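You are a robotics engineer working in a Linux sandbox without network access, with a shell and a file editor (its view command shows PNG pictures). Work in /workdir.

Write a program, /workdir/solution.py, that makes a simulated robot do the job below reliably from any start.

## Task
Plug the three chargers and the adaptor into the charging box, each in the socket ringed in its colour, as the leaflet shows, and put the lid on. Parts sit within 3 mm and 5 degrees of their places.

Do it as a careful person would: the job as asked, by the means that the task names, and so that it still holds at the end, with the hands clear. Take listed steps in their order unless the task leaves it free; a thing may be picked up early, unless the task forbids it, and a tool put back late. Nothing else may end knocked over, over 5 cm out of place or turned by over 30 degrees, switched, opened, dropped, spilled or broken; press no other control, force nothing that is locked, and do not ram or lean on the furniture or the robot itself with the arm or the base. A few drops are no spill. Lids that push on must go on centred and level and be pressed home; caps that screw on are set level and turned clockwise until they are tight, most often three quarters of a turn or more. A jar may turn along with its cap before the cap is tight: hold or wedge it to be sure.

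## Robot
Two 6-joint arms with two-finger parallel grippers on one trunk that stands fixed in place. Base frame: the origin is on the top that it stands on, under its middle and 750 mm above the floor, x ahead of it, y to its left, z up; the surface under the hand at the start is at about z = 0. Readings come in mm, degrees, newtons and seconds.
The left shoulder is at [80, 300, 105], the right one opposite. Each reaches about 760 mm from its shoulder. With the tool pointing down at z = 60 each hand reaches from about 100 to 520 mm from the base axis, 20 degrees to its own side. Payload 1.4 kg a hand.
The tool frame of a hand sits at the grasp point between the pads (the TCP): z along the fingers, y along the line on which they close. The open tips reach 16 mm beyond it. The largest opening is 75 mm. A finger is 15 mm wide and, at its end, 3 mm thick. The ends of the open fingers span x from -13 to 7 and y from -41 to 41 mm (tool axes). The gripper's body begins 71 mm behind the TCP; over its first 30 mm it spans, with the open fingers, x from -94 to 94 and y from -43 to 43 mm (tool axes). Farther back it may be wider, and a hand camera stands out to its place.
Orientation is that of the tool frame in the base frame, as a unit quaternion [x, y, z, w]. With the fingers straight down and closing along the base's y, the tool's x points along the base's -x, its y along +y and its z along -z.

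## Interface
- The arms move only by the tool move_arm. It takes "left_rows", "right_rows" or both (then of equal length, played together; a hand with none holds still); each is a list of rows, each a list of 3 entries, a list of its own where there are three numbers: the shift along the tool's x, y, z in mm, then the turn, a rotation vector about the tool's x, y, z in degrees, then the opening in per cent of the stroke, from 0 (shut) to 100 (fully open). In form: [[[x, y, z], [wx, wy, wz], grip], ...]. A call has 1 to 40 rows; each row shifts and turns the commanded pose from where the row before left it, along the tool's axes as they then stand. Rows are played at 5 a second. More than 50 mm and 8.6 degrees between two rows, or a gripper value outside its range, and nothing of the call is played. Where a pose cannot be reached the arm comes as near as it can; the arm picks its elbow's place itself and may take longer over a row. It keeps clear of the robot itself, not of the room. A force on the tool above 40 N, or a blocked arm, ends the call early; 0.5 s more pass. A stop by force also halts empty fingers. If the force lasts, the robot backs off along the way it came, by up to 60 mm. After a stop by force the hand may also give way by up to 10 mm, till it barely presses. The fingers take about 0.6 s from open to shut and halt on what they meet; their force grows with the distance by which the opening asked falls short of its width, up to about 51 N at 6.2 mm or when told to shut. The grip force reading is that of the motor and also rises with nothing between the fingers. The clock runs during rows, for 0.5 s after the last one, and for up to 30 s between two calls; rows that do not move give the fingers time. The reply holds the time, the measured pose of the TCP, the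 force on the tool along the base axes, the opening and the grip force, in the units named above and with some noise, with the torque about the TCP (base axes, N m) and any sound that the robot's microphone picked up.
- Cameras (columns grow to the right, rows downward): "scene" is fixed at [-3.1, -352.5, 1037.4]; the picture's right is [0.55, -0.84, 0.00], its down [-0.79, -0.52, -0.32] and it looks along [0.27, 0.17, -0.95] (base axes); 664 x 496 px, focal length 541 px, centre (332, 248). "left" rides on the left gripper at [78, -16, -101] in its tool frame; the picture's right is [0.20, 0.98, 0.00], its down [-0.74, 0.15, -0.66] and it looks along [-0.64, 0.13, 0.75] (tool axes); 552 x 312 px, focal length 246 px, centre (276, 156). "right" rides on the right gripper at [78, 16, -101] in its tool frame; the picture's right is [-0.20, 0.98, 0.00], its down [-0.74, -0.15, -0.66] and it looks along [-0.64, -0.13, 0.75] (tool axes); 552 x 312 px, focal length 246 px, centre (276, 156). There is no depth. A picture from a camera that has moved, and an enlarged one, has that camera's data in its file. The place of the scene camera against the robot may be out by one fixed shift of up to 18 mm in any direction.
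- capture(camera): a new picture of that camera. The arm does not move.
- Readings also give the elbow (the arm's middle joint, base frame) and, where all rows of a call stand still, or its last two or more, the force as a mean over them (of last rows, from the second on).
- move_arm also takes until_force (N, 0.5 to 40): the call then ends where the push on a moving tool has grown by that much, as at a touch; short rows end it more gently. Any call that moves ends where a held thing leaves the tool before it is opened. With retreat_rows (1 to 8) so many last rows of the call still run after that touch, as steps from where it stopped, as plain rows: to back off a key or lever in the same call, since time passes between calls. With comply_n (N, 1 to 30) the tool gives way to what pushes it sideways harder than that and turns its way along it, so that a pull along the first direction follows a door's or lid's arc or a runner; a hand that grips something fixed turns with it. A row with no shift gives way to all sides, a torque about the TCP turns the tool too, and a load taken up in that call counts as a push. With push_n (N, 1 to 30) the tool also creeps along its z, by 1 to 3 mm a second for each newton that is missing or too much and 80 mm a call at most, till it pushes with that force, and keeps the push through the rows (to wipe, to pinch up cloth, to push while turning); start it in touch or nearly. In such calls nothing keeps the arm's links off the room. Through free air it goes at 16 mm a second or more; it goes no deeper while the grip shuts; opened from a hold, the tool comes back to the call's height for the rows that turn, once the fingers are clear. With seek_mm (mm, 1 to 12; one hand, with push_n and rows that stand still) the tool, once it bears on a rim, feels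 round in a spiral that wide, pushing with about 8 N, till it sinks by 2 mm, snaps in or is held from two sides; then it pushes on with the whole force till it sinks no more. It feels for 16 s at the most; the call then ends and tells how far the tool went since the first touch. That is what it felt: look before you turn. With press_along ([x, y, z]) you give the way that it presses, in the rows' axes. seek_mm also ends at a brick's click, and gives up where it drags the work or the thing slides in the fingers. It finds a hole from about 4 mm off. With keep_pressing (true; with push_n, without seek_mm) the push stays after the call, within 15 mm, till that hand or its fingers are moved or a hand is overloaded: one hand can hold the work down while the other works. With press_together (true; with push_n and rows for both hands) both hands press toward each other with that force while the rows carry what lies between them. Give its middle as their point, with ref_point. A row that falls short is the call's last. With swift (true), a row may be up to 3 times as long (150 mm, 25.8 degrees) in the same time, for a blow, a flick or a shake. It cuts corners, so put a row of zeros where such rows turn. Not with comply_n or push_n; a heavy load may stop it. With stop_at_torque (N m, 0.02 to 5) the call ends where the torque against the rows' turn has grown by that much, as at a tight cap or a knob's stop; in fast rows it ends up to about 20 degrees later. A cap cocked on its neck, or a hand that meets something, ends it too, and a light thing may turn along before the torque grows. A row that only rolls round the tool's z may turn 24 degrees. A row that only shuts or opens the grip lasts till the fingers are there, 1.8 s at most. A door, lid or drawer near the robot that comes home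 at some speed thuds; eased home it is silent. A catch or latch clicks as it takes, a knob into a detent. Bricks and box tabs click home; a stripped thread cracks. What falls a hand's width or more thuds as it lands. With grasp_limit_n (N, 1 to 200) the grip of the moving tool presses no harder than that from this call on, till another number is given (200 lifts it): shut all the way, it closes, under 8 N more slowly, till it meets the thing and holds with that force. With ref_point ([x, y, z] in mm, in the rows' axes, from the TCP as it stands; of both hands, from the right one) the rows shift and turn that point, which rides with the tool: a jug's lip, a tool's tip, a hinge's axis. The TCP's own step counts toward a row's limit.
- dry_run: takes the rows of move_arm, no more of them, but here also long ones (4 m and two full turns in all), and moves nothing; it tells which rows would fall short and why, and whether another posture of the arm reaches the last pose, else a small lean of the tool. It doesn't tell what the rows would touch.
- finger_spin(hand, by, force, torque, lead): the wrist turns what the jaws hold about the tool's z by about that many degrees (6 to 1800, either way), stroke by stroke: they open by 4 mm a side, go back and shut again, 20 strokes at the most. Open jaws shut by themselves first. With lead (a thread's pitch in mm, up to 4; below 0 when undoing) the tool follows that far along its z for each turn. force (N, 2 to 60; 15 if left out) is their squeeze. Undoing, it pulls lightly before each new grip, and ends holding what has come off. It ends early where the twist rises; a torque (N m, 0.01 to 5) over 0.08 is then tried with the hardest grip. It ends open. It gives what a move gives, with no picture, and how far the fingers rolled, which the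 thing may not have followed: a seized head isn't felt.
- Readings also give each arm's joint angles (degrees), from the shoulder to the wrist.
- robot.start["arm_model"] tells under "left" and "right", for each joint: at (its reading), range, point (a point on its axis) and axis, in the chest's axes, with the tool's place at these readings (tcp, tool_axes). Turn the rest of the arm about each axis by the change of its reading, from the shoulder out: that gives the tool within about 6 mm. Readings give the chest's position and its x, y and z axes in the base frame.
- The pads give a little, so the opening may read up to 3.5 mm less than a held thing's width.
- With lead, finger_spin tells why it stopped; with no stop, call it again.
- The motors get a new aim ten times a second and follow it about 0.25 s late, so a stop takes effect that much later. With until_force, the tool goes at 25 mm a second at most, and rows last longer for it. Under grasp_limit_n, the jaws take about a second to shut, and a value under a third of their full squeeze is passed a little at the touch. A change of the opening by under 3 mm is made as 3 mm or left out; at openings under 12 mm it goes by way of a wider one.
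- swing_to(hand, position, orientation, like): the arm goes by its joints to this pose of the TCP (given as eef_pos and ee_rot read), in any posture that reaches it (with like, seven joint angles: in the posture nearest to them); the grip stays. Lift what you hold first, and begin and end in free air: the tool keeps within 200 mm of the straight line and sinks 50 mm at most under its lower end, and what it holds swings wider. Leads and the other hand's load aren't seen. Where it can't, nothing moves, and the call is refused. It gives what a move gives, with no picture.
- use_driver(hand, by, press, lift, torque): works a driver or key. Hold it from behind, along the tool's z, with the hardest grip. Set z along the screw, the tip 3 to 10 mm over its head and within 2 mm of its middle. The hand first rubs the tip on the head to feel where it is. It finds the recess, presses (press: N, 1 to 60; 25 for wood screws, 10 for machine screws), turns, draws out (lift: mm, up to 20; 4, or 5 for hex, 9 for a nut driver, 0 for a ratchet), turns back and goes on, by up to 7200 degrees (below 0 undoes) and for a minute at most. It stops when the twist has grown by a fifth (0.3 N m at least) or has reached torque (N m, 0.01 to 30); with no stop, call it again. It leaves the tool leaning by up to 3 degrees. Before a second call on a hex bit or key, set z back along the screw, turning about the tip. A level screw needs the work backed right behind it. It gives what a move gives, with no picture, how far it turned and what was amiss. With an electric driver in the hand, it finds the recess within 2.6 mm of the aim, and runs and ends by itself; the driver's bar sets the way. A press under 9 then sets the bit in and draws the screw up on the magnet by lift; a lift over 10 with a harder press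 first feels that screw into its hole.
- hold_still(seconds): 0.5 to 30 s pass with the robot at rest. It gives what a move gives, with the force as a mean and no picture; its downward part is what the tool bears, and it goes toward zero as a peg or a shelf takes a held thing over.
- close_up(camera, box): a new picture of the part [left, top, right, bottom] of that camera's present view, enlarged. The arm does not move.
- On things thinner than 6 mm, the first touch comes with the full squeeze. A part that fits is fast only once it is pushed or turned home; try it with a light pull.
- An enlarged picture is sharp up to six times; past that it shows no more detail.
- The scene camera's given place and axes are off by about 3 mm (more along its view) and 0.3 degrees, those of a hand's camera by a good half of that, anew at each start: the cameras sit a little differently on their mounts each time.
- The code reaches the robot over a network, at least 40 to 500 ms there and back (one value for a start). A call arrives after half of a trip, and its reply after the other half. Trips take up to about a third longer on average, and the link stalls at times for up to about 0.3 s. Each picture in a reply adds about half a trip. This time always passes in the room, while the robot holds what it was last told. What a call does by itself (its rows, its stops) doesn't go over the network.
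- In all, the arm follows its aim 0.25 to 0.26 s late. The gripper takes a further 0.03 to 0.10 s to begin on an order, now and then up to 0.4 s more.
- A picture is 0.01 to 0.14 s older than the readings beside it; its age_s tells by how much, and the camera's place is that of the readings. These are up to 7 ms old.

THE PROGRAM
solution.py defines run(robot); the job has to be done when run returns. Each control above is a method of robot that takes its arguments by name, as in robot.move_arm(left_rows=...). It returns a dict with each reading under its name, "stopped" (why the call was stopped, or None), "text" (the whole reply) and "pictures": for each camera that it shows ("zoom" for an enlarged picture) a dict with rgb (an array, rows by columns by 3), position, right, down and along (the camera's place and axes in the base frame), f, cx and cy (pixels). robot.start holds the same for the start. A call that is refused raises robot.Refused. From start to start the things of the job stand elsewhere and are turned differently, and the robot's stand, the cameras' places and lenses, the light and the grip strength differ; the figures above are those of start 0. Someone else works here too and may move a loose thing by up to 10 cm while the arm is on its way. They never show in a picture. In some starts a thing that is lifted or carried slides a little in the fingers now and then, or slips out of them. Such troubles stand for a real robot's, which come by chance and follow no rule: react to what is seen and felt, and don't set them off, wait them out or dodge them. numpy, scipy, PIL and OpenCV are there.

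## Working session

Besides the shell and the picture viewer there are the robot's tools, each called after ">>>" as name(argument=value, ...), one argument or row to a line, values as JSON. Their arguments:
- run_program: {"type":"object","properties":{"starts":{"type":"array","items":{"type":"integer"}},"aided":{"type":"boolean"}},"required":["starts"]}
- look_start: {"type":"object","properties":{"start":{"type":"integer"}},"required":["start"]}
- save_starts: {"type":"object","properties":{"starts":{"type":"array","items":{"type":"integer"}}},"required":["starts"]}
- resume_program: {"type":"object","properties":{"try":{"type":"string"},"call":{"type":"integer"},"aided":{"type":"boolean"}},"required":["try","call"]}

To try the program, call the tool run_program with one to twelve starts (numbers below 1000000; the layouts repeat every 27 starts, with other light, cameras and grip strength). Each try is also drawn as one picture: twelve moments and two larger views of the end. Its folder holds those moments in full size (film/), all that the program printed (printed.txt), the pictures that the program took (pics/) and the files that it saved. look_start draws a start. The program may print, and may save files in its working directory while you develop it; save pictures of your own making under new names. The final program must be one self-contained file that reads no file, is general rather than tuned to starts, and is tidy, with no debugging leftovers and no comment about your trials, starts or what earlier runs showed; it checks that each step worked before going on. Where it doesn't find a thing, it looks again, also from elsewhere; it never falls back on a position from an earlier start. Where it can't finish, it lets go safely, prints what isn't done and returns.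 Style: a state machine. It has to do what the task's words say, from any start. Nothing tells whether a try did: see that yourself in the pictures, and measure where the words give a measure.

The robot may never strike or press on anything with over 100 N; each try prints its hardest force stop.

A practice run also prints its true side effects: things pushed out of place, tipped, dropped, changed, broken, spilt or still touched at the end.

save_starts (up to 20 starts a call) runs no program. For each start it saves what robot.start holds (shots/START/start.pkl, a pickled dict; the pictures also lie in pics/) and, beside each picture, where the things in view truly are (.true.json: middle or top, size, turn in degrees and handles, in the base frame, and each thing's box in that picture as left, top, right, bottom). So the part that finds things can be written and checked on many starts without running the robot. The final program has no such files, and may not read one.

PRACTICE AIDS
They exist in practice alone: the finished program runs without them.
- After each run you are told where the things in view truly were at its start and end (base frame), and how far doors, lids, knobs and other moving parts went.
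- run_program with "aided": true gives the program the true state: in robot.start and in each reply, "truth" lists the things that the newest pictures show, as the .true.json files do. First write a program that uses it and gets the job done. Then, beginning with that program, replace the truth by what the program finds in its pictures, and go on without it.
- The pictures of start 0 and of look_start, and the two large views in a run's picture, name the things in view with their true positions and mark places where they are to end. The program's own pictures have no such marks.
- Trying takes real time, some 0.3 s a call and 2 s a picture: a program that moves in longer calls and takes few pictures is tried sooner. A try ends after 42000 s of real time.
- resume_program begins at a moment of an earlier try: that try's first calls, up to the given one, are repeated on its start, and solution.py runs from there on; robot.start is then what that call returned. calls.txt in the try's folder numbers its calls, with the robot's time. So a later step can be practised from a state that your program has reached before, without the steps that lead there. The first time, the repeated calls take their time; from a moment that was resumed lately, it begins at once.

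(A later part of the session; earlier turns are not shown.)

```bash
cd /workdir && cat src/70_job.py
```

```text
# ---------------------------------------------------------------- the job

class Job:
    """The state machine: each state is a method that returns the next state."""

    PATIENCE = 20  # setbacks with one part before the job is given up
    HOLD_PATIENCE = 4  # setbacks with one hold before the part is put back and taken anew

    def __init__(self, robot):
        self.link = Link(robot)
        self.arms = {side: Arm(self.link, side) for side in BASES}
        self.world = World(self.arms)
        self.eyes = Eyes(self.link, self.world)
        self.waiting = self.world.plugs + [self.world.lid]
        self.arm = self.grasp = self.station = self.seat = self.plan = self.inspected_by = None
        self.unseen = self.lost_at = self.attempt = None
        self.setbacks = self.setbacks_before_hold = self.inspections = 0
        self.box_sighted = False
        self.last_resorts = [self.put_back, self.lay_down, self.report]

    @property
    def part(self):
        return self.waiting[0]

    # ------------------------------------------------------------ moves

    def move(self, arm, q):
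        if joint_margin(q) < 0:
            raise Setback(f"the {arm.side} arm cannot reach its aim")
        arm.go(route(self.world, arm, q))

    def park(self, arm):
        if np.abs(arm.joints() - arm.home).max() > 0.1:
            self.move(arm, arm.home)

    def travel(self, arm, q):
        """Move an arm through free air, with the other one out of its way."""
        for other in self.arms.values():
            if other is not arm:
                self.park(other)
        self.move(arm, q)

    def look_at(self, arm, targets, distances, near=None, clutter=CLUTTER, anew=False, slant=0.0):
        """Bring the hand's camera over some points, anew from elsewhere; returns whether there was room for it."""
        q, costs = viewpoints(self.world, arm, targets, distances, clutter, slant)
        if not len(q):
            return False
        costs += 0.5 * np.linalg.norm(q - (arm.joints() if near is None else near), axis=1)
        costs += self.world.chance.normal(0, 0.08 * self.setbacks, len(q))  # another try gets another view
        eyes = (arm.tool(q) @ arm.mount() - arm.tool() @ arm.mount())[:, :3, 3]
        self.travel(arm, q[np.argmin(costs + 5 * anew * (np.linalg.norm(eyes, axis=1) < 90))])
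        if self.world.table.ends_unseen(targets):
            self.world.table.note(self.eyes.view(arm.side), self.eyes.others(None))
        return True

    def lift(self, arm, height):
        """Raise the tool straight up."""
        arm.go(in_rows(raised(self.world, arm, arm.joints(), arm.tool()[2, 3] + height)))

    def hand_for(self, where, above=0.0):
        """The tool's pose that puts what it holds some height above a pose."""
        return shift(z=above) @ where @ inverse(self.arm.in_hand)

    def hover(self, tool, height, least=30):
        """Bring the tool over a pose, as high as asked if its joints allow; returns how high."""
        height = self.arm.headroom(tool, height, least)
        self.travel(self.arm, self.arm.solve(shift(z=height) @ tool))
        return height

    def commit(self, tool):
        """Settle on the next pose of the tool, unless the robot would not go there."""
        if self.arm.allows([self.arm.solve(tool)]).all():
            self.attempt = tool
            return True
        self.world.shunned.append((self.arm, tool, np.inf))
        return False

    def let_go(self, spare, height):
        arm = self.arm
        arm.relax()
        arm.held.pose = arm.tool() @ arm.in_hand
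        arm.set_opening(self.grasp.opening(spare))
        arm.held = self.attempt = None
        self.lift(arm, height)

    # ------------------------------------------------------------ looking round

    def missing(self):
        world = self.world
        needed = [world.box, world.lid] + [world.holder] * bool(world.plugs) + world.plugs[::-1]
        return [thing for thing in needed if thing.pose is None][:1 if world.box.pose is None else None]

    def lose(self, thing, what):
        self.lost_at, self.box_sighted = thing.centre(), False
        thing.last_pose = thing.pose if thing.merit > Eyes.SURE else thing.last_pose
        thing.pose, thing.hunches, thing.merit = None, [], 0.0
        raise Setback(f"the {thing.name} part {what}")

    def found(self, thing, fit, where):
        """Take over a thing's new pose, unless another plug fits better there; returns whether it was taken."""
        rivals = [other for other in self.world.things([thing]) if isinstance(other, Plug) and isinstance(thing, Plug)
                  and np.linalg.norm(other.centre() - carry(where, thing.middle)) < 26]
        if any(other.merit > fit.merit for other in rivals):
            return False
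        for other in rivals:
            other.pose, other.merit = None, 0.0
        before = thing.last_pose if thing.pose is None else thing.pose
        if isinstance(thing, Plug) and not thing.symmetric:
            if fit.pins()[0] > 20:
                thing.trust = 0.6
            elif before is not None:  # with its pins hidden, it stays the way round that it was
                where = min((where, where @ thing.end_for_end), key=lambda option: gap(option, before)[1])
        thing.pose, thing.merit = where, max(thing.merit, fit.merit)
        if thing.first_pose is None:
            thing.first_pose = where
        return True

    def look_round(self, camera):
        """Search one view for all that is missing; returns the view and the cells that it shows bare."""
        world, view = self.world, self.eyes.view(camera)

        def find(things):
            for thing in things:
                if thing in self.missing() and (fit := self.eyes.search(camera, view, thing, self.lost_at is not None)):
                    self.found(thing, fit, self.eyes.grounded(fit))

        find([world.box, world.lid, world.holder])
        bare = world.table.note(view, self.eyes.others(None))
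        find(world.plugs[::-1])
        return view, bare

    def begin(self):
        self.eyes.register()
        self.look_round("scene")
        return self.survey

    def survey(self):
        """Look for what is missing with the scene camera, past the arms in several places."""
        self.unseen = np.ones(GRID.shape[:2], bool)
        for yaws in ((50, -20), (-25, 40), (90, 85)):
            for arm, yaw in zip(self.arms.values(), yaws):
                self.move(arm, arm.upright(yaw))
            self.unseen &= ~self.look_round("scene")[1]
            if not self.missing():
                return self.choose
        return self.sweep if self.world.box.pose is None else self.scout

    def sweep(self):
        """Look for the box with the hands' cameras, from high over the table."""
        box = self.world.box
        for y in range(-450, 451, 150):
            arm = self.arms["left" if y >= 0 else "right"]
            if self.look_at(arm, np.array([(260, y, STRIP_TOP)]), (270, 320, 370), clutter=BOX_HEIGHT):
                if fit := self.eyes.search(arm.side, self.eyes.view(arm.side), box):
                    self.found(box, fit, self.eyes.grounded(fit))
                    return self.survey
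        raise Setback("the box is not to be seen")

    def scout(self):
        """Look with the hands' cameras where something was glimpsed, or no view has shown bare wood."""
        world = self.world
        near = world.box.centre() if self.lost_at is None else self.lost_at
        reach = np.min([np.linalg.norm(GRID - base, axis=-1) for base in BASES.values()], 0)
        worth = (reach < 640) * (GRID[..., 0] > 0) * np.exp(-(np.linalg.norm(GRID - near, axis=-1) / 320) ** 2)
        for block in world.solids():
            worth[block.distance(GRID + (0, 0, 8)) < 22] *= 0.0 if self.lost_at is None else 0.5
        visited = np.zeros(worth.shape, bool)
        for round_ in range(16):
            if not self.missing():
                return self.choose
            wanted = ndimage.binary_opening(self.unseen & world.table.within, iterations=2)
            promise = ndimage.gaussian_filter(wanted * worth, 40 / CELL)
            for merit, *place in [hunch for thing in self.missing() for hunch in thing.hunches] * (round_ % 3 < 2):
                promise[np.linalg.norm(GRID[..., :2] - place, axis=-1) < CELL] = 1 + merit
            spot = GRID.reshape(-1, 3)[np.where(visited, 0, promise).argmax()]
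            around = np.linalg.norm(GRID - spot, axis=-1)
            visited |= around < 50
            self.unseen &= around > 35
            self.scout_at(GRID[(around < 35) | ((around < 70) & wanted)][::23] + (0, 0, 38))
        if self.missing():
            for thing in self.missing():
                thing.not_at, thing.hunches = [], []
            raise Setback("not found: " + ", ".join(thing.name for thing in self.missing()))
        return self.choose

    def scout_at(self, targets):
        """Search one view of some points, with the nearer arm that can look there."""
        for arm in sorted(self.arms.values(), key=lambda arm: np.linalg.norm(targets.mean(0) - BASES[arm.side])):
            if len(viewpoints(self.world, arm, targets, (240, 300), 60)[0]):
                self.calibrate(arm)
                self.look_at(arm, targets, (240, 300), clutter=60)
                view, bare = self.look_round(arm.side)
                seen = in_sight(view, 20) & (np.linalg.norm(GRID - view.eye, axis=-1) < 380)
                for wall in self.world.box.solids()[:4]:
                    seen[seen] &= ~wall.hides(view.eye, GRID[seen] + (0, 0, 20), 0.0)
                self.unseen &= ~bare & ~ndimage.binary_erosion(seen, iterations=5)
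                return

    def calibrate(self, arm):
        """Learn the arm's errors from views of the box in very different postures."""
        box = self.world.box
        rings = carry(box.pose, [(0, y, STRIP_TOP) for y in SOCKETS.values()])
        tried = []
        while len(arm.sightings) < 6:
            q, costs = viewpoints(self.world, arm, rings, (190, 230, 280, 340))
            if len(tried) - len(arm.sightings) == 4 or not len(q):
                arm.forget()
                self.lose(box, f"is not made out by the {arm.side} hand's camera")
            apart = [np.linalg.norm((q - seen) * (1.5, 1.5, 1.5, 1, 1.5, 0.6), axis=1) for seen in tried]
            novelty = np.min(apart, 0) if tried else 0
            tried.append(q[np.argmin(0.5 * costs - novelty + 0.1 * np.linalg.norm(q - arm.joints(), axis=1))])
            self.travel(arm, tried[-1])
            fit = self.eyes.fit(arm.side, self.eyes.view(arm.side), box, box.pose, 0.1, 0.1).scatter(4000).polish()
            if fit.merit > Eyes.PLAUSIBLE:
                arm.calibrate(box.pose @ inverse(fit.pose) @ fit.view.pose)

    def refine(self, thing, shifts, turns, near=None):
        """Bring a thing's pose up to date in the hand's camera, if it is made out; returns the fit."""
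        fit = self.eyes.track(self.arm.side, thing, (shifts, shifts, 0.3), (0.3, 0.3, turns), near)
        if fit.made_out():
            thing.pose = fit.pose
        return fit

    def measure_box(self, view):
        """Bring the box's pose up to date from a hand camera's view, which may show only a part of it."""
        box = self.world.box
        for shifts, turns, needed in ((1.5, 0.4, 0.5), (8, 2, 0.6)):
            fit = self.eyes.fit(self.arm.side, view, box, box.pose, (shifts, shifts, 0.1), (0.1, 0.1, turns))
            weight, strength = fit.scatter(int(600 * shifts)).polish().edges()
            if strength > needed or (weight < 15 and shifts < 2):
                box.pose = fit.pose
                return
        self.lose(box, "is not where it was")

    def follow(self, thing, shifts, turns, near=None):
        """Refine a thing's pose or give it up for lost; a plug that other things hide keeps its pose."""
        fit = self.refine(thing, shifts, turns, near)
        if not fit.made_out() and not (isinstance(thing, Plug) and fit.share() < 0.4):
            self.lose(thing, "is not where it was")

    # ------------------------------------------------------------ taking a part

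    def cheapest(self, choice, holding=False):
        """The cheapest choice among plans for the part, made with no more effort and daring than it takes."""
        best = (np.inf,)
        for with_table, leeway, askew, called_for in Regrasps.EFFORTS:
            if best[0] + 1.5 * holding >= called_for and not (holding and askew):
                plan = Regrasps(self.world, self.part, with_table, leeway, askew)
                if (option := choice(plan))[0] <= best[0]:
                    best, self.plan = option, plan
        return best

    def choose(self):
        """Plan the way of the next part, and pick the arm that takes it."""
        if not self.waiting:
            return self.finish
        if self.missing():
            return self.survey
        if self.arm and self.arm.held:
            return self.bring if self.setbacks - self.setbacks_before_hold < self.HOLD_PATIENCE else self.put_back
        if self.inspected_by and (seat := self.world.socket_under(self.part)) is not None:
            self.seat = inverse(self.world.box.pose) @ seat
            return self.press_top
        bias = (0, 1, 100)[min(self.inspections, 2)] if self.inspected_by else 0
        cost, self.arm, self.grasp = self.cheapest(lambda plan: plan.first_grasp(self.inspected_by, bias))
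        if not np.isfinite(cost) and self.inspected_by:
            self.part.not_at += [self.part.centre()] * bool(self.part.merit < Eyes.SURE)
            self.lose(self.part, "cannot be taken where it lies")
        if not np.isfinite(cost):
            self.arm = min(self.arms.values(), key=lambda arm: np.linalg.norm(self.part.centre() - BASES[arm.side]))
            self.grasp = None
        if self.inspected_by is not self.arm:
            return self.inspect
        if not self.commit(self.part.pose @ self.grasp.frame):
            return self.choose
        return self.sight_box if self.part is self.world.lid else self.take

    def inspect(self):
        """Look at the part from close by, from a second place if the first tells too little."""
        arm, part = self.arm, self.part
        self.calibrate(arm)
        arm.set_opening(STROKE)
        near = self.grasp and arm.solve(part.pose @ self.grasp.frame)
        for anew in (False, True):
            if (self.inspect_lid if part is self.world.lid else self.inspect_plug)(near, anew):
                self.inspections = self.inspections + 1 if self.inspected_by else 1
                self.inspected_by = arm
                self.count_setback(f"neither arm can take the {part.name} part", self.inspections > 2)
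                return self.choose
        part.not_at.append(part.centre())
        self.lose(part, "is not where it was")

    def inspect_lid(self, near, anew):
        lid = self.part
        if not self.look_at(self.arm, lid.solids()[1].corners()[1::2], (240, 290), near, anew=anew):
< truncated lines 296-355 >
...       return self.bring

    def check_hold(self, view=None):
        """Make sure that the arm still holds its part, and measure how; returns whether it has slid."""
        arm = self.arm
        part, before = arm.held, arm.in_hand
        if arm.width() < self.grasp.width - 7:
            arm.held, self.attempt, part.pose = None, None, arm.tool() @ before
            self.lose(part, "has slipped out")
        if self.grasp.slack:
            return False
        if view is None:
            corners = part.corners(arm.tool() @ before)
            view = self.eyes.view(arm.side, np.vstack([corners + 10, corners - 10]))
        fit = self.eyes.held(arm, view, 1.0, 0.6)
        for shifts, turns, good_enough in ((5, 8, Eyes.SURE), (13, 12, Eyes.PLAUSIBLE)):
            if fit.merit < good_enough or np.abs(fit.scores).max() > 2.5:
                wider = self.eyes.held(arm, view, shifts, turns)
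                if wider.merit > fit.merit + 0.06 and wider.made_out() and arm.may_have_slid(wider.pose):
                    fit, arm.gripped = wider, inverse(arm.tool()) @ wider.pose
        if fit.made_out():
            arm.in_hand = inverse(arm.tool()) @ fit.pose
            if isinstance(part, Plug) and not part.symmetric:
                self.weigh_ends(self.eyes.sign_of_pins(fit))
        distance, angle = gap(before, arm.in_hand)
        return distance > 4 or angle > 5

    def weigh_ends(self, sign):
        """Add to or take from the trust in which way round the held plug is."""
        arm, plug = self.arm, self.arm.held
        plug.trust = min(plug.trust + sign, 0.8)
        if plug.trust < -0.1:
            plug.trust = -plug.trust
            plug.pose, arm.as_taken, arm.gripped, arm.in_hand = (
                where @ plug.end_for_end for where in (plug.pose, arm.as_taken, arm.gripped, arm.in_hand))

    # ------------------------------------------------------------ putting it down

    def bring(self):
        """Choose where the held part goes next."""
        grasp = Grasp(inverse(self.arm.in_hand), self.grasp.width, slack=self.grasp.slack)
        may_end = self.part is not self.world.lid or self.box_sighted
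        cost, self.station = self.cheapest(lambda plan: plan.next_station(self.arm, grasp, may_end), holding=True)
        if not np.isfinite(cost):
            self.count_setback(f"there is no place to take the {self.part.name} part to")
            self.station = Station("holder" if self.world.in_holder(self.part) else "table", self.part.pose)
        if not self.commit(self.hand_for(self.station.pose)):
            return self.bring
        self.seat = inverse(self.world.box.pose) @ self.station.pose
        return {"socket": self.insert, "rim": self.cover}.get(self.station.kind, self.set_down)

    def set_down(self):
        """Stand the held plug in the holder's slot, or lay the held part on the table."""
        arm, part, holder, where = self.arm, self.part, self.world.holder, self.station.pose
        in_holder = self.station.kind == "holder"
        if in_holder:
            place = inverse(holder.pose) @ where
            spot = carry(where, list(itertools.product((-25, 25), (-12, 12), (1,))))
            if not self.look_at(arm, spot, (180, 210, 250), arm.solve(self.hand_for(where))):
                raise Setback(f"the {arm.side} arm finds no place to see the holder from")
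            self.follow(holder, 6, 1.5)
            where = holder.pose @ place
        self.hover(self.hand_for(where), PIN_LENGTH + 14)
        if self.check_hold():
            return self.bring
        if in_holder:
            self.refine(holder, 1, 0.3, where[:3, 3])
            where = self.feel_for_slot(holder.pose @ place)
        else:
            arm.settle(self.hand_for(where, 20 + self.grasp.slack), 1.5, 2)
        arm.line(self.hand_for(where, -5), 2.5, until_force=8)
        if self.height_over(where) > (9 if in_holder else 13 + self.grasp.slack):
            raise Setback(f"the {part.name} part met something on its way down")
        self.let_go(4.5, 45)
        part.pose = where
        self.count_setback(f"the {part.name} part gets no nearer to its place", 0.5)
        return self.choose

    def height_over(self, where):
        return (self.arm.tool() @ self.arm.in_hand - where)[2, 3]

    def feel_for_slot(self, where):
        """Dip the pins lightly, a little to either side if they meet a rail; returns the pose that they enter."""
        for aside in (0, 3.5, -3.5, 7, -7):
            tried = where @ shift(y=aside)
            self.arm.settle(self.hand_for(tried, PIN_LENGTH + 5), 0.8)
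            for height in (PIN_LENGTH - 4, 7):  # the first step takes up the joints' friction
                if self.arm.line(self.hand_for(tried, height), 2.5, until_force=6):
                    break
            if self.height_over(tried) < PIN_LENGTH - 6:
                return tried
            self.arm.relax()
            self.lift(self.arm, 12)
            if self.check_hold():
                break
        raise Setback(f"the {self.part.name} plug does not find the holder's slot")

    def aim(self, seat):
        """Measure the held plug and the box in one picture; returns the plug's height over its seat."""
        arm, box = self.arm, self.world.box
        body = arm.held.solids(arm.tool() @ arm.in_hand)[0]
        around = np.vstack([body.corners(), carry(box.pose @ seat, Block((-75, -35, 0), (75, 35, 0)).corners())])
        view = self.eyes.view(arm.side, around)
        self.check_hold(view)
        self.measure_box(view)
        return (inverse(box.pose @ seat) @ arm.tool() @ arm.in_hand)[2, 3]

    def insert(self):
        """Bring the pins into their holes by sight."""
        arm, box = self.arm, self.world.box
        seat, before = self.seat, arm.in_hand
        top = self.hover(self.hand_for(box.pose @ seat), PIN_LENGTH + 55)
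        self.aim(seat)
        if gap(before, arm.in_hand)[1] > 5:
            return self.bring
        arm.settle(self.hand_for(box.pose @ seat, top - 3), 1.5, 2)
        arm.settle(self.hand_for(box.pose @ seat, min(top - 3, PIN_LENGTH + 22)), 1.0, 2, 8)
        heights = (12, 6, 2)
        for aside in ((0, 0), (0, 0), (0, 1.5), (0, -1.5), (1.5, 0), (-1.5, 0)):
            for height in heights:
                self.aim(seat)
                arm.settle(self.hand_for(box.pose @ seat @ shift(*aside), PIN_LENGTH + height), 0.8, 3, 5)
            self.link.sounds = ""
            arm.line(self.hand_for(box.pose @ seat @ shift(*aside)), 3, until_force=10)
            if self.aim(seat) < PIN_LENGTH - 3:
                return self.push_home
            self.lift(arm, 18)
            heights = (6, 2)
        if not self.part.symmetric:
            self.weigh_ends(-0.5)
        raise Setback(f"the {self.part.name} plug does not find its holes")

    def bear_down(self, point, hardest):
        """Push straight down with a point of the tool, ever harder or till something snaps in; then ease off."""
        arm = self.arm
        rest, lead, force = arm.aimed, push_lead(arm.joints(), point), 0.0
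        forces = np.linspace(0, 1.7 * hardest, 24)
        most = forces[np.cumprod(arm.allows(rest + forces[1:, None] * lead)).sum()]
        while "snap" not in self.link.sounds and arm.push() < hardest - 2 and force < most:
            force = min(force + min(8, 1.2 * (hardest - arm.push())), most)
            if arm.steer(rest + force * lead, 4):
                return
        arm.steer(rest, 6)

    def push_home(self):
        """Push the plug till it snaps in; one that wedges in the grip is left to be pressed from above."""
        try:
            self.bear_down(self.arm.in_hand[:3, 3], 32)
        finally:
            self.let_go(2.5, 45)
        return self.check_plug

    def check_plug(self):
        """See that the plug stands in its socket, all the way down."""
        plug, box = self.part, self.world.box
        plug.pose = box.pose @ self.seat
        snapped = "snap" in self.link.sounds
        fit = self.eyes.track(self.arm.side, plug, (0.5, 0.5, 4 if snapped else 8), 1.0)
        proud = (fit.pose - plug.pose)[2, 3]
        if fit.edges()[1] < 0.5:
            self.lose(plug, "is not in its socket")
        if proud > (4.0 if snapped else 1.5):
            plug.pose = shift(z=proud) @ plug.pose
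            return self.press_top
        self.world.plugged_in(plug, self.seat)
        return self.next_part

    def press_top(self):
        """Press a plug that stands proud of its socket home with the shut fingers."""
        plug, seat = self.part, self.world.box.pose @ self.seat
        self.count_setback(f"the {plug.name} plug does not go home")
        presses = top_presses(plug)
        costs = {arm: grasp_costs(self.world, arm, plug, [Station("top", seat)], presses)[0] + 3 * (arm is not self.arm)
                 for arm in self.arms.values()}
        arm = self.arm = min(costs, key=lambda arm: costs[arm].min())
        if not np.isfinite(costs[arm].min()):
            raise Setback(f"the top of the {plug.name} plug is out of reach")
        frame = presses[costs[arm].argmin()].frame
        self.calibrate(arm)
        self.hover(plug.pose @ frame, 40)
        self.attempt = seat @ frame
        self.follow(plug, 2, 1)
        arm.set_opening(0)
        arm.settle(shift(z=10) @ plug.pose @ frame, 1.0, 3, 8)
        self.link.sounds = ""
        arm.line(shift(z=-8) @ plug.pose @ frame, 3, until_force=8)
        self.bear_down((0, 0, FINGER_TIP), 36)
        arm.relax()
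        self.lift(arm, 45)
        arm.set_opening(STROKE)
        self.refine(self.world.box, 1.5, 0.4)
        return self.check_plug

    def rock(self, reach):
        """Slide the lid to and fro over the rim under a light push, so that its lip can drop in."""
        arm = self.arm
        lead = 8 * push_lead(arm.joints(), arm.in_hand[:3, 3])
        ways = [(0, 0), (0, 1), (0, -1), (0, 0), (1, 0), (-1, 0), (0, 0)]
        shifts = np.array([pose(None, self.station.pose[:3, :2] @ way * reach) for way in ways])
        corners = arm.solve(shifts @ arm.tool(arm.aimed)) + lead
        corners = [arm.aimed, *corners[arm.allows(corners)], arm.aimed]
        arm.play(np.vstack([np.linspace(a, b, 6)[1:] for a, b in zip(corners[:-1], corners[1:])]))

    def lid_miss(self, where):
        """How far a pose of the lid lies beside its seat, and how high its highest corner is over it."""
        plate = self.world.lid.blocks[0].corners()
        misses = carry(where, plate) - carry(self.station.pose, plate)
        return np.linalg.norm(misses.mean(0)[:2]), misses[:, 2].mean(), misses[:, 2].max()

    def cover(self):
        """Lower the lid onto the box, work its lip inside the rim and press it home."""
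        arm, where = self.arm, self.station.pose
        self.link.sounds = ""
        top = self.hover(self.hand_for(where), 45, 18)
        if self.check_hold():
            return self.bring
        for reach in (5, 7, 9):
            arm.settle(self.hand_for(where, min(top, 25)), 1.5, 2, 8)
            self.check_hold()
            arm.settle(self.hand_for(where, LID_LIP + 5), 0.6, 4, 5)
            arm.line(self.hand_for(where, 2), 3, until_force=10)
            arm.line(self.hand_for(where, 0), 3, until_force=10)
            self.rock(reach)
            aside, height, _ = self.lid_miss(arm.tool() @ arm.in_hand)
            if aside < 4 and height < 1.5:
                break
            if reach < 9:
                self.lift(arm, 20)
        self.bear_down(arm.in_hand[:3, 3], 20)
        self.let_go(8, 30)
        return self.check_lid

    def check_lid(self):
        """See that the lid lies on the box, centred and level."""
        lid = self.part
        fit = self.eyes.track(self.arm.side, lid, (2, 2, 2.5), (1.5, 0.8, 0.8))
        self.box_sighted = False
        if not fit.made_out():
            self.lose(lid, "is not on the box")
        lid.pose = fit.pose
        aside, _, highest = self.lid_miss(lid.pose)
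        if aside > 4.5 or highest > 3.8:
            raise Setback("the lid does not lie flat on the box")
        return self.next_part

    def next_part(self):
        self.waiting.pop(0)
        self.world.shunned, self.setbacks = [], 0
        return self.choose

    # ------------------------------------------------------------ setbacks and the end

    def count_setback(self, what, weight=1.0):
        """Count a try that is made again without a new beginning."""
        self.setbacks += weight
        if self.setbacks >= self.PATIENCE:
            raise Setback(what)

    def recover(self, setback):
        """The state that follows a setback."""
        self.inspected_by = None
        if isinstance(setback, Blocked):
            self.world.table.keep_off = min(self.world.table.keep_off + 15, 60)
        if self.setbacks < self.PATIENCE:
            self.setbacks += 1
            return self.withdraw
        print(f"Giving up: {setback}.")
        return self.last_resorts.pop(0)

    def withdraw(self):
        """Get the hands clear of whatever they were at."""
        for arm in self.arms.values():
            arm.relax()
            if arm.held is None and arm.opening == 0:
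                arm.set_opening(arm.width() + 9)
            self.lift(arm, max(0, 130 - arm.tool()[2, 3]))
            if arm.held is not None:
                self.check_hold()
        if self.attempt is not None:
            self.world.shunned.append((self.arm, self.attempt, 1.5))
        self.attempt = None
        return self.choose

    def put_back(self):
        """Return what is in the hand to where it was taken."""
        arm = self.arm
        self.withdraw()
        if arm and arm.held:
            self.setbacks_before_hold = self.setbacks
            arm.gripped = arm.in_hand = arm.as_taken
            self.hover(self.hand_for(arm.held.pose), 50)
            arm.settle(self.hand_for(arm.held.pose, 32), 1.5, 2)
        return self.lay_down

    def lay_down(self):
        """Lower what is in the hand onto whatever lies under it, and let go."""
        arm = self.arm
        if arm and arm.held:
            lowest = arm.held.corners(arm.tool() @ arm.in_hand)[:, 2].min()
            goal = shift(z=-lowest - 5) @ arm.tool()
            for force in (6, 4):  # the first stop may be due to the joints' friction
                arm.line(goal, 4, until_force=force)
            self.let_go(4.5, 60)
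        return self.choose if self.setbacks < self.PATIENCE else self.finish

    def finish(self):
        for arm in self.arms.values():
            self.park(arm)
        return self.report

    def report(self):
        if self.waiting:
            print("Not done: " + ", ".join(f"the {part.name} part" for part in self.waiting) + ".")
        return None


def run(robot):
    job = Job(robot)
    state = job.begin
    while state:
        try:
            state = state()
        except Setback as setback:
            state = job.recover(setback)
```

```bash
cd /workdir && sed -n 290,358p src/70_job.py
```

```text
        part.not_at.append(part.centre())
        self.lose(part, "is not where it was")

    def inspect_lid(self, near, anew):
        lid = self.part
        if not self.look_at(self.arm, lid.solids()[1].corners()[1::2], (240, 290), near, anew=anew):
            return False
        if lid.pose[2, 3] > BOX_HEIGHT / 2:
            lid.pose = self.eyes.track(self.arm.side, lid, 6, 3).pose
        return self.refine(lid, 6, 2).made_out()

    def inspect_plug(self, near, anew):
        arm, plug, holder = self.arm, self.part, self.world.holder
        corners = plug.solids()[0].corners()
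        tips = carry(plug.pose, [(s * PIN_SPACING / 2, 0, 3 - PIN_LENGTH) for s in (-1, 1)])
        targets = np.vstack([corners[np.argsort(corners[:, 2])[4:]], tips])
        if not self.look_at(arm, targets, (160, 190, 230), near, 10, anew):
            return False
        if min(block.distance(plug.centre()) for block in holder.solids()) < 70:
            self.refine(holder, 5, 1.5, plug.centre())
        needed = Eyes.LIKELY if plug.merit > Eyes.SURE else max(Eyes.LIKELY, Eyes.SURE - 0.02 - 0.01 * self.setbacks)
        fit = self.eyes.identify(arm.side, plug, plug.centre(), odd_poses=True)
        if fit.merit < needed:
            fit = self.eyes.search(arm.side, self.eyes.view(arm.side), plug, odd_poses=True)
        return fit is not None and fit.merit >= needed and self.found(plug, fit, fit.pose)

    def sight_box(self):
        """The lid will hide the box: measure it beforehand, from the posture that puts the lid on."""
        _, station = self.plan.next_station(self.arm, self.grasp)
        box = self.world.box
        if station.final and not self.world.over_box(self.part.centre()):
            tool = station.pose @ self.grasp.frame
            tool = shift(z=self.arm.headroom(tool, 25, 15)) @ tool
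            self.travel(self.arm, raised(self.world, self.arm, self.arm.solve(tool), tool[2, 3] + 20)[-1])
            self.arm.settle(tool, 1.5, 2, 8)
            self.measure_box(self.eyes.view(self.arm.side, box.corners()))
            self.box_sighted = True
        return self.take

    def take(self):
        arm, part, grasp = self.arm, self.part, self.grasp
        self.inspected_by = None
        tool = part.pose @ grasp.frame
        room = self.world.room(arm, arm.solve(tool), grasp.opening(4.5), [part])[0][0]
        arm.set_opening(grasp.opening(np.clip(2 + room / 2, 3.5, 10)))
        clear = part.corners()[:, 2].max() - carry(tool, (0, 0, FINGER_TIP))[2]
        height = self.hover(tool, max(25, clear + 14))
        for _ in range(3):
            self.follow(part, 2, 2)
            arm.settle(shift(z=min(height, clear + 7)) @ part.pose @ grasp.frame, 1.0, 4, 6)
            goal = shift(z=1.5) @ part.pose @ grasp.frame
            if arm.sink(goal):
                break
            arm.line(shift(z=height) @ goal, 8)
        else:
            raise Setback(f"the fingers met something at the {part.name} part")
        self.refine(part, 1, 1)
        arm.settle(part.pose @ grasp.frame, 1.2, 2)
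        arm.as_taken = arm.gripped = arm.in_hand = inverse(grasp.squared(inverse(part.pose) @ arm.tool()))
        arm.set_opening(0)
        if not -5 < arm.width() - grasp.width < 2.5 + grasp.slack:
            raise Setback(f"the fingers did not close on the {part.name} part")
        arm.held, part.merit, self.setbacks_before_hold = part, 1.0, self.setbacks
        self.lift(arm, 35)
        self.check_hold()
        return self.bring

    def check_hold(self, view=None):
        """Make sure that the arm still holds its part, and measure how; returns whether it has slid."""
```

```bash
cd /workdir && cat src/55_eyes.py
```

```text
# ---------------------------------------------------------------- finding things

CELL = 4.0
GRID = np.stack(np.meshgrid(np.arange(-140, 760, CELL), np.arange(-1000, 900, CELL), [0.0], indexing="ij"), -1)[:, :, 0]


def in_sight(view, height):
    """Which cells of the table a view shows well, at a height over it."""
    points = GRID + (0, 0, height)
    return view.shows(points) & (unit(view.eye - points)[..., 2] > 0.36)


def from_above(view, image, height):
    """An image of a view laid over the table's cells, as though all in it were at one height."""
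    return view.sample(image, view.project(GRID + (0, 0, height)))


class TableMap:
    """Where bare wood has been seen, and where it ends at the leaflets and at the wall on the right."""

    LEAFLET_SLOPE = 0.42  # mm that a leaflet leans back for each mm of height
    AHEAD, BESIDE = 400.0, BASES["right"][1] - 120  # the arms stand in at least this much free space

    def __init__(self):
        self.bare, self.plain = np.zeros((2,) + GRID.shape[:2], bool)
        self.votes = np.zeros(GRID.shape[:2], int)  # views that show a cell bare, less those that show it plain
        self.keep_off = 12.0  # from the wall
        self.find_ends()

    def note(self, view, solids):
        """Add what a view shows; returns the cells that it shows bare."""
        seen = in_sight(view, 0)
        for block in solids:
            seen[seen] &= ~block.hides(view.eye, GRID[seen], -8.0)
        bare = ndimage.binary_opening(seen & (from_above(view, view.likeness("wood"), 0) > 0.5), iterations=2)
        islands, _ = ndimage.label(bare)
        bare &= np.bincount(islands.ravel())[islands] * CELL ** 2 > 6000
        plain = seen & (from_above(view, view.likeness("plain"), 0) > 0.5)
        self.bare |= bare
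        self.plain |= plain
        self.votes += bare.astype(int) - plain
        self.find_ends()
        return bare

    def find_ends(self):
        """Find the cells within the leaflets and the wall, and how far the wood in sight reaches."""
        x, y = GRID[..., 0], GRID[..., 1]
        wood = self.bare & (self.votes >= 0)
        wood = ndimage.binary_propagation(wood & (x < self.AHEAD), mask=wood)  # not that pictured on a leaflet
        coming = [ndimage.uniform_filter1d(cells.astype(float), 25, 0, origin=-12) for cells in (self.plain, wood)]
        upright = self.plain & ~wood & (coming[0] > 0.25) & (coming[1] < 0.08) & (x > self.AHEAD)
        feet = np.where(upright, x, x.max()).min(0)
        last_wood = np.where(wood, x, 0).max(0).clip(self.AHEAD + 40)
        feet, ends = (ndimage.minimum_filter1d(ndimage.grey_opening(ndimage.median_filter(line, 55), 45), 7)
                      for line in (feet, np.minimum(feet, last_wood)))
        self.ahead = CELL * (ndimage.distance_transform_edt(x < ends) - ndimage.distance_transform_edt(x > ends))
        rows = (x[:, 0] > 0) & (x[:, 0] < self.AHEAD)
        self.side = min(np.percentile(np.where(self.bare, y, 0)[rows].min(1), 20), self.BESIDE)
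        beyond = self.plain[rows][np.abs(y[rows] - self.side + 40) < 40]
        walled = beyond.sum() > 0.1 * beyond.size and self.side < self.BESIDE
        self.within = (x < feet - 6) & (y > (self.side + 6 if walled else -np.inf))

    def room(self, points):
        """Room for an arm: a leaflet or the wall may begin wherever the wood in sight ends."""
        cells = np.nan_to_num(points[..., :2] - points[..., 2:] * (self.LEAFLET_SLOPE, 0) - GRID[0, 0, :2]) / CELL
        ahead = ndimage.map_coordinates(self.ahead, np.moveaxis(cells, -1, 0), order=1, mode="nearest")
        return np.minimum(0.92 * ahead, points[..., 1] - self.side - self.keep_off)

    def ends_unseen(self, points):
        """Whether the wood in sight ends near some points, though nothing has been seen to stand there."""
        near = GRID[self.within & (np.linalg.norm(GRID - points.mean(0), axis=-1) < 280)]
        return bool((self.room(near) < -self.keep_off - 20).any())

    def is_bare(self, points):
        rows, columns = ((points[:, :2] - GRID[0, 0, :2]) / CELL).round().astype(int).T
        return self.bare[rows.clip(0, len(GRID) - 1), columns.clip(0, GRID.shape[1] - 1)].mean() > 0.9

    def bare_spots(self, radius):
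        bare = ndimage.distance_transform_edt(ndimage.binary_closing(self.bare, iterations=2)) * CELL > radius
        return GRID[::5, ::5][bare[::5, ::5], :2]


def stencils(thing, cells):
    """For each paint and height: weights that ask for it where a thing has it, and against it close by."""
    def stencil(wanted, unwanted):
        return wanted / wanted.sum() - unwanted / unwanted.sum()

    small, out = isinstance(thing, Plug), collections.defaultdict(float)
    for block in thing.solids(thing.resting("back", 0, 0, 0) if small else np.eye(4)):
        if block.paint:
            low, high = block.corners().min(0), block.corners().max(0)
            beyond = np.maximum(low[:2] - cells, cells - high[:2]).max(-1)
            close_by = np.abs(beyond - (25 if small else 10)) < 6
            out[block.paint, high[2] * (0.7 if small else 1)] += stencil(beyond <= 0, close_by)
    for (*middle, height), inner, outer, paint in thing.marks:
        if paint:
            radius = np.linalg.norm(cells - middle, axis=-1)
            ring = stencil((radius > inner - 0.5) & (radius < outer + 0.5), radius < inner - 3)
            out["white", height] -= ring
            if paint in ("blue", "pink"):
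                out[paint, height] += ring
    return out


def likely_spots(view, thing, free, count):
    """Poses from above (x, y, yaw) at which the view's colours best match the thing's."""
    small = isinstance(thing, Plug)
    reach = int((thing.size.max() / 2 if small else 145) / CELL) + 9
    cells = np.moveaxis(np.mgrid[-reach:reach + 1, -reach:reach + 1], 0, -1) * CELL
    yaws = range(0, 180, 45) if small else range(0, 360 if thing.marks else 180, 5)
    dull, wooden = 1, np.maximum(view.likeness("wood"), view.likeness("brown"))
    if view.fingers and thing.name in ("black", "grey"):  # the lamp's gleam on the wood has their hue
        light, around = view.gleam()
        dull = np.clip((0.2 - light + around) / 0.5, 0, 1)
        wooden = np.maximum(wooden, np.clip(3 * (light - 0.05), 0, 0.6))
    layers = {}
    for paint, height in stencils(thing, cells):
        layer = from_above(view, dull * view.likeness(paint), height)
        layers[paint, height] = np.where(in_sight(view, height), layer, np.float32(0.05))
    matches = np.array([sum(cv2.filter2D(layers[key], -1, stencil) for key, stencil in turned.items())
                        for turned in (stencils(thing, cells @ turn("z", yaw)[:2, :2]) for yaw in yaws)])
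    best = np.where(free, matches.max(0), 0)
    if small:
        rim = np.abs(np.linalg.norm(cells, axis=-1) - thing.size.max() / 2 - 27) < 7
        wooden = in_sight(view, 0) * from_above(view, wooden, 0)
        best *= np.minimum(0.3 + 1.5 * cv2.filter2D(wooden, -1, rim / rim.sum()), 1)
    peaks = np.argwhere((best == ndimage.maximum_filter(best, 11)) & (best > 0.12))
    peaks = sorted(map(tuple, peaks), key=lambda cell: -best[cell])[:count]
    return [(*GRID[cell][:2], yaws[matches[(slice(None),) + cell].argmax()]) for cell in peaks]


class Eyes:
    """The cameras: takes views, and finds the world's things in them."""

    SURE, LIKELY, PLAUSIBLE, FAINT = 0.55, 0.46, 0.38, 0.2  # merits of a fit

    def __init__(self, link, world):
        self.link, self.world = link, world
        pictures = link.robot.start["pictures"]
        self.lenses = {name: (picture["f"], (picture["cx"], picture["cy"]), np.array(picture["rgb"].shape[1::-1]))
                       for name, picture in pictures.items()}
        self.woods = {name: wood_tone(picture["rgb"]) for name, picture in pictures.items()}
        scene = pictures["scene"]
        axes = Rotation.from_matrix(np.c_[scene["right"], scene["down"], scene["along"]])
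        self.scene_pose = pose(axes.as_matrix(), scene["position"])

    def register(self):
        """Correct the scene camera's place by where it sees the arms' feet."""
        fit = Fit(self.view("scene"), make_feet(), np.eye(4), Doubt(shift(60), 10, 0.3)).scatter(3000).polish()
        if fit.merit > 0.05:
            self.scene_pose = inverse(fit.pose) @ self.scene_pose

    def camera_pose(self, camera):
        arm = self.world.arms.get(camera)
        return arm.tool() @ arm.mount() if arm else self.scene_pose

    def view(self, camera, around=None, sharpest=3.0):
        """A new view, enlarged round some points to `sharpest` pixels a mm at the most."""
        where, (f, centre, size), box = self.camera_pose(camera), self.lenses[camera], None
        if around is not None:
            local = carry(inverse(where), around)
            pixels = (f * local[:, :2] / np.maximum(local[:, 2:], 20) + centre).clip(0, size)
            part = max((np.ptp(pixels, axis=0) / size).max(), f / abs(local[:, 2].mean()) / sharpest, 0.18)
            if part < 0.85:
                corner = ((pixels.min(0) + pixels.max(0) - part * size) / 2).clip(0, size - part * size)
                box = np.r_[corner, corner + part * size].round().astype(int).tolist()
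        fingers, balls = [], []
        for arm in self.world.arms.values():
            centres, radii = arm.balls(arm.joints(), arm.width())
            balls += [(*BASES[arm.side][:2], z, 45) for z in (30, 90)]
            if arm.side == camera:
                fingers = [carry(arm.tool(), piece) for piece in finger_outlines(arm.width())]
            else:
                balls += np.c_[centres[0], radii + 6][radii > 4].tolist()
        return View(self.link.picture(camera, box), where, self.woods[camera], fingers, balls)

    def doubt(self, camera, frame, shifts, turns):
        """Doubt about a thing in a frame of its own, with that about the camera's pose."""
        doubt = Doubt(frame, shifts, turns)
        if camera not in self.world.arms:
            return doubt.also(frame, (3, 3, 7), 0.4)
        arm = self.world.arms[camera]
        looseness = (10.0, 6.0, 3.5, 2.5, 1.8, 1.4, 1.0)[min(len(arm.sightings), 6)]
        return doubt.also(arm.tool(), 1.3 * looseness, 0.35 * looseness)

    def others(self, thing):
        """The blocks that may hide a thing."""
        blocks = [block for other in self.world.things([thing]) for block in other.solids()
                  if other.merit > self.SURE or not isinstance(other, Plug)]
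        for arm in self.world.arms.values():
            if arm.held not in (None, thing):
                blocks += arm.held.solids(arm.tool() @ arm.in_hand)
        return blocks

    def grounded(self, fit):
        """A fit's pose, slid along the line of sight till the thing rests on what lies under it."""
        thing, where, eye = fit.thing, fit.pose, fit.view.eye
        if isinstance(thing, Plug):
            seen, lowest = carry(where, thing.middle), thing.solids(where)[0].corners()[:, 2].min()
            floors = self.world.floors(thing, seen) | {RAIL_TOP if where[2, 2] > 0.9 else 0.0}
            rise = min((floor - lowest for floor in floors), key=abs)
        elif where[2, 3] > BOX_HEIGHT / 2:
            return where
        else:
            seen, rise = where[:3, 3] + (0, 0, 20), -where[2, 3]
            where = standing(*where[:2, 3], heading(where), where[2, 3])
        return pose(None, (seen - eye) * rise / (seen[2] - eye[2])) @ where

    def fit(self, camera, view, thing, start, shifts, turns):
        """An unrefined fit, doubtful about level axes through the thing's middle."""
        middle = carry(start, thing.middle)
        frame = standing(*middle[:2], heading(start), middle[2])
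        return Fit(view, thing, start, self.doubt(camera, frame, shifts, turns), self.others(thing))

    def plug_guesses(self, view, plug, point, faces):
        """Resting poses of a plug whose middle lies on the ray through a point."""
        ray, holder = point - view.eye, self.world.holder

        def on_ray(height):
            return view.eye + ray * (height - view.eye[2]) / ray[2]

        guesses = []
        for face, floor in itertools.product(faces, self.world.floors(plug, on_ray(50))):
            spot = on_ray(carry(plug.resting(face, 0, 0, 0, floor), plug.middle)[2])
            guesses += [plug.resting(face, *spot[:2], yaw, floor) for yaw in range(0, 360, 15)]
        if self.world.over_box(on_ray(50)):
            guesses += [shift(z=proud) @ self.world.seats(plug)[0] for proud in (0, 5, 10, 15)]
        upright = on_ray(RAIL_TOP + plug.middle[2])
        if holder.pose is None:
            guesses += [plug.resting("bottom", *upright[:2], yaw, RAIL_TOP) for yaw in range(0, 360, 15)]
        elif (np.abs(place := carry(inverse(holder.pose), upright))[:2] < (150, 25)).all():
            guesses += [holder.pose @ plug.resting("bottom", place[0], 0, yaw, RAIL_TOP)
                        for yaw in ((0,) if plug.symmetric else (0, 180))]
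        return guesses

    @staticmethod
    def proof(fit):
        """What a plug's fit gains by a whole, sharp shape, or loses where it might be any plain block."""
        share, sharpness, (count, pins) = fit.share(), fit.edges()[1], fit.pins()
        if count <= 8:
            return min(0.0, share - 0.45) - (0.0 if fit.pose[2, 2] > 0.9 else 0.08)
        shape = max(0.0, min(sharpness, pins + 0.1, share) - 0.78)
        return min(0.0, share - 0.45) + 0.4 * min(0.0, pins - 0.6) + shape

    def best_rest(self, camera, view, plug, point, faces, height=0.3, tilt=0.5):
        """The best fit of a plug that rests on one of some faces, with these doubts about its height and tilt."""
        fits = [self.fit(camera, view, plug, guess, (5, 5, height), (tilt, tilt, 6)).scatter(150)
                for guess in self.plug_guesses(view, plug, point, faces)]
        fits = sorted(fits, key=lambda fit: -fit.merit)[:8]
        fits = [self.fit(camera, view, plug, fit.pose, (2, 2, height), (tilt, tilt, 3)).polish() for fit in fits]
        for fit in sorted(fits, key=lambda fit: -fit.merit)[:3]:
            leaning = self.fit(camera, view, plug, fit.pose, 3, (7, 7, 4)).scatter(900).polish()
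            leaning.merit -= 0.05 if self.world.room_for(plug, leaning.pose) < 8 else 0.15
            fits.append(leaning)
        for fit in fits:
            fit.merit += self.proof(fit)
        return max(fits, key=lambda fit: fit.merit)

    def identify(self, camera, plug, point, odd_poses=False):
        """The best fit of a plug near a point; with odd poses, also as it may lie after a fall."""
        view = self.view(camera, Block(point - 48, point + 48).corners(), 2.4)
        fits = [self.best_rest(camera, view, plug, point, ("back",) if plug.symmetric else ("back", "front"))]
        if odd_poses and fits[0].merit <= self.SURE:
            fits.append(self.best_rest(camera, view, plug, point, ("left", "right", "top")))
            unclear = self.FAINT / 2 < max(fit.merit for fit in fits) <= self.SURE
            if unclear and plug.last_pose is not None and camera in self.world.arms:
                slants = [faces for faces in SLANTS if not plug.symmetric or faces[0] in ("back", "left")]
                fits.append(self.best_rest(camera, view, plug, point, slants, height=5, tilt=9))
        return max(fits, key=lambda fit: fit.merit)

    def locate(self, camera, thing, guess, shifts, turns):
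        """The fit of a big thing near a guess; a row of rings is tried both ways round."""
        around = thing.corners(guess)
        view = self.view(camera, np.vstack([around + shifts * 3, around - shifts * 3]))
        guesses = [guess] + [guess @ standing(0, SOCKETS["blue"] + SOCKETS["grey"], 180)] * bool(thing.marks)
        fits = [self.fit(camera, view, thing, guess, (shifts, shifts, 0.1), (0.1, 0.1, turns)) for guess in guesses]
        return max((fit.scatter(3000).polish() for fit in fits), key=lambda fit: fit.merit)

    def lid_on_rim(self, camera, view):
        """The fit of a lid that has fallen onto the box, or None."""
        lid = self.world.lid
        if lid.last_pose is None or lid.last_pose[2, 3] < BOX_HEIGHT / 2:
            return None
        fit = None
        guess = standing(*lid.last_pose[:2, 3], heading(lid.last_pose), BOX_HEIGHT)
        for shifts, turns in ((15, 8), (4, 4)):
            fit = self.fit(camera, view, lid, fit.pose if fit else guess, shifts, turns).scatter(9000).polish()
        return fit if fit.merit > self.LIKELY else None

    def search(self, camera, view, thing, odd_poses=False):
        """The best fit of a thing anywhere in a view, or None."""
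        if thing is self.world.lid and (fit := self.lid_on_rim(camera, view)):
            return fit
        best = None
        free = self.world.table.within.copy()
        taken = [other.solids()[0] for other in self.world.things([thing])
                 if isinstance(other, Plug) and other.merit > self.SURE]
        for block in taken + FIXTURES[:-1]:
            free &= block.distance(GRID + (0, 0, 20)) > 5
        for place in thing.not_at:
            free &= np.linalg.norm(GRID[..., :2] - place[:2], axis=-1) > 35
        for x, y, yaw in likely_spots(view, thing, free, 6 if isinstance(thing, Plug) else 3):
            if isinstance(thing, Plug):
                fit = self.identify(camera, thing, np.array([x, y, 0.7 * thing.size[1]]), odd_poses)
                fit.merit -= np.clip((self.world.astray(thing, (x, y)) - 300) / 400, 0, 0.2)
            else:
                fit = self.locate(camera, thing, standing(x, y, yaw), 9, 2.5)
            if fit.merit > (best.merit if best else self.PLAUSIBLE):
                best = fit
            elif fit.merit > self.FAINT:
                thing.hunches.append((fit.merit, *carry(fit.pose, thing.middle)[:2]))
            if fit.merit > self.SURE:
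                break
        return best

    def track(self, camera, thing, shifts, turns, near=None):
        """The fit of a thing that should be where it was, in a view of it or of the part near a point."""
        around = thing.corners() if near is None else Block(near - 70, near + 70).corners()
        view = self.view(camera, np.vstack([around + 12, around - 12]))
        return self.fit(camera, view, thing, thing.pose, shifts, turns).scatter(900).polish()

    def held(self, arm, view, shifts, turns):
        """The fit of what an arm holds; the fingers leave it free only in their own plane."""
        doubt = Doubt(arm.tool() @ shift(z=8), (shifts, 0.7, shifts), (0.8, turns, 0.8))
        fit = Fit(view, arm.held, arm.tool() @ arm.gripped, doubt, self.others(arm.held), True)
        return fit.scatter(int(max(900, 300 * shifts))).polish()

    @staticmethod
    def sign_of_pins(fit):
        """Above 0 where a held plug's pins are at the end that its fit has them, below 0 where they are not."""
        other = Fit(fit.view, fit.thing, fit.pose @ fit.thing.end_for_end, fit.doubt, fit.others, True)
        return sum(sign * (strength - 0.4) for sign, (count, strength) in ((1, fit.pins()), (-1, other.pins()))
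                   if count > 12)
```

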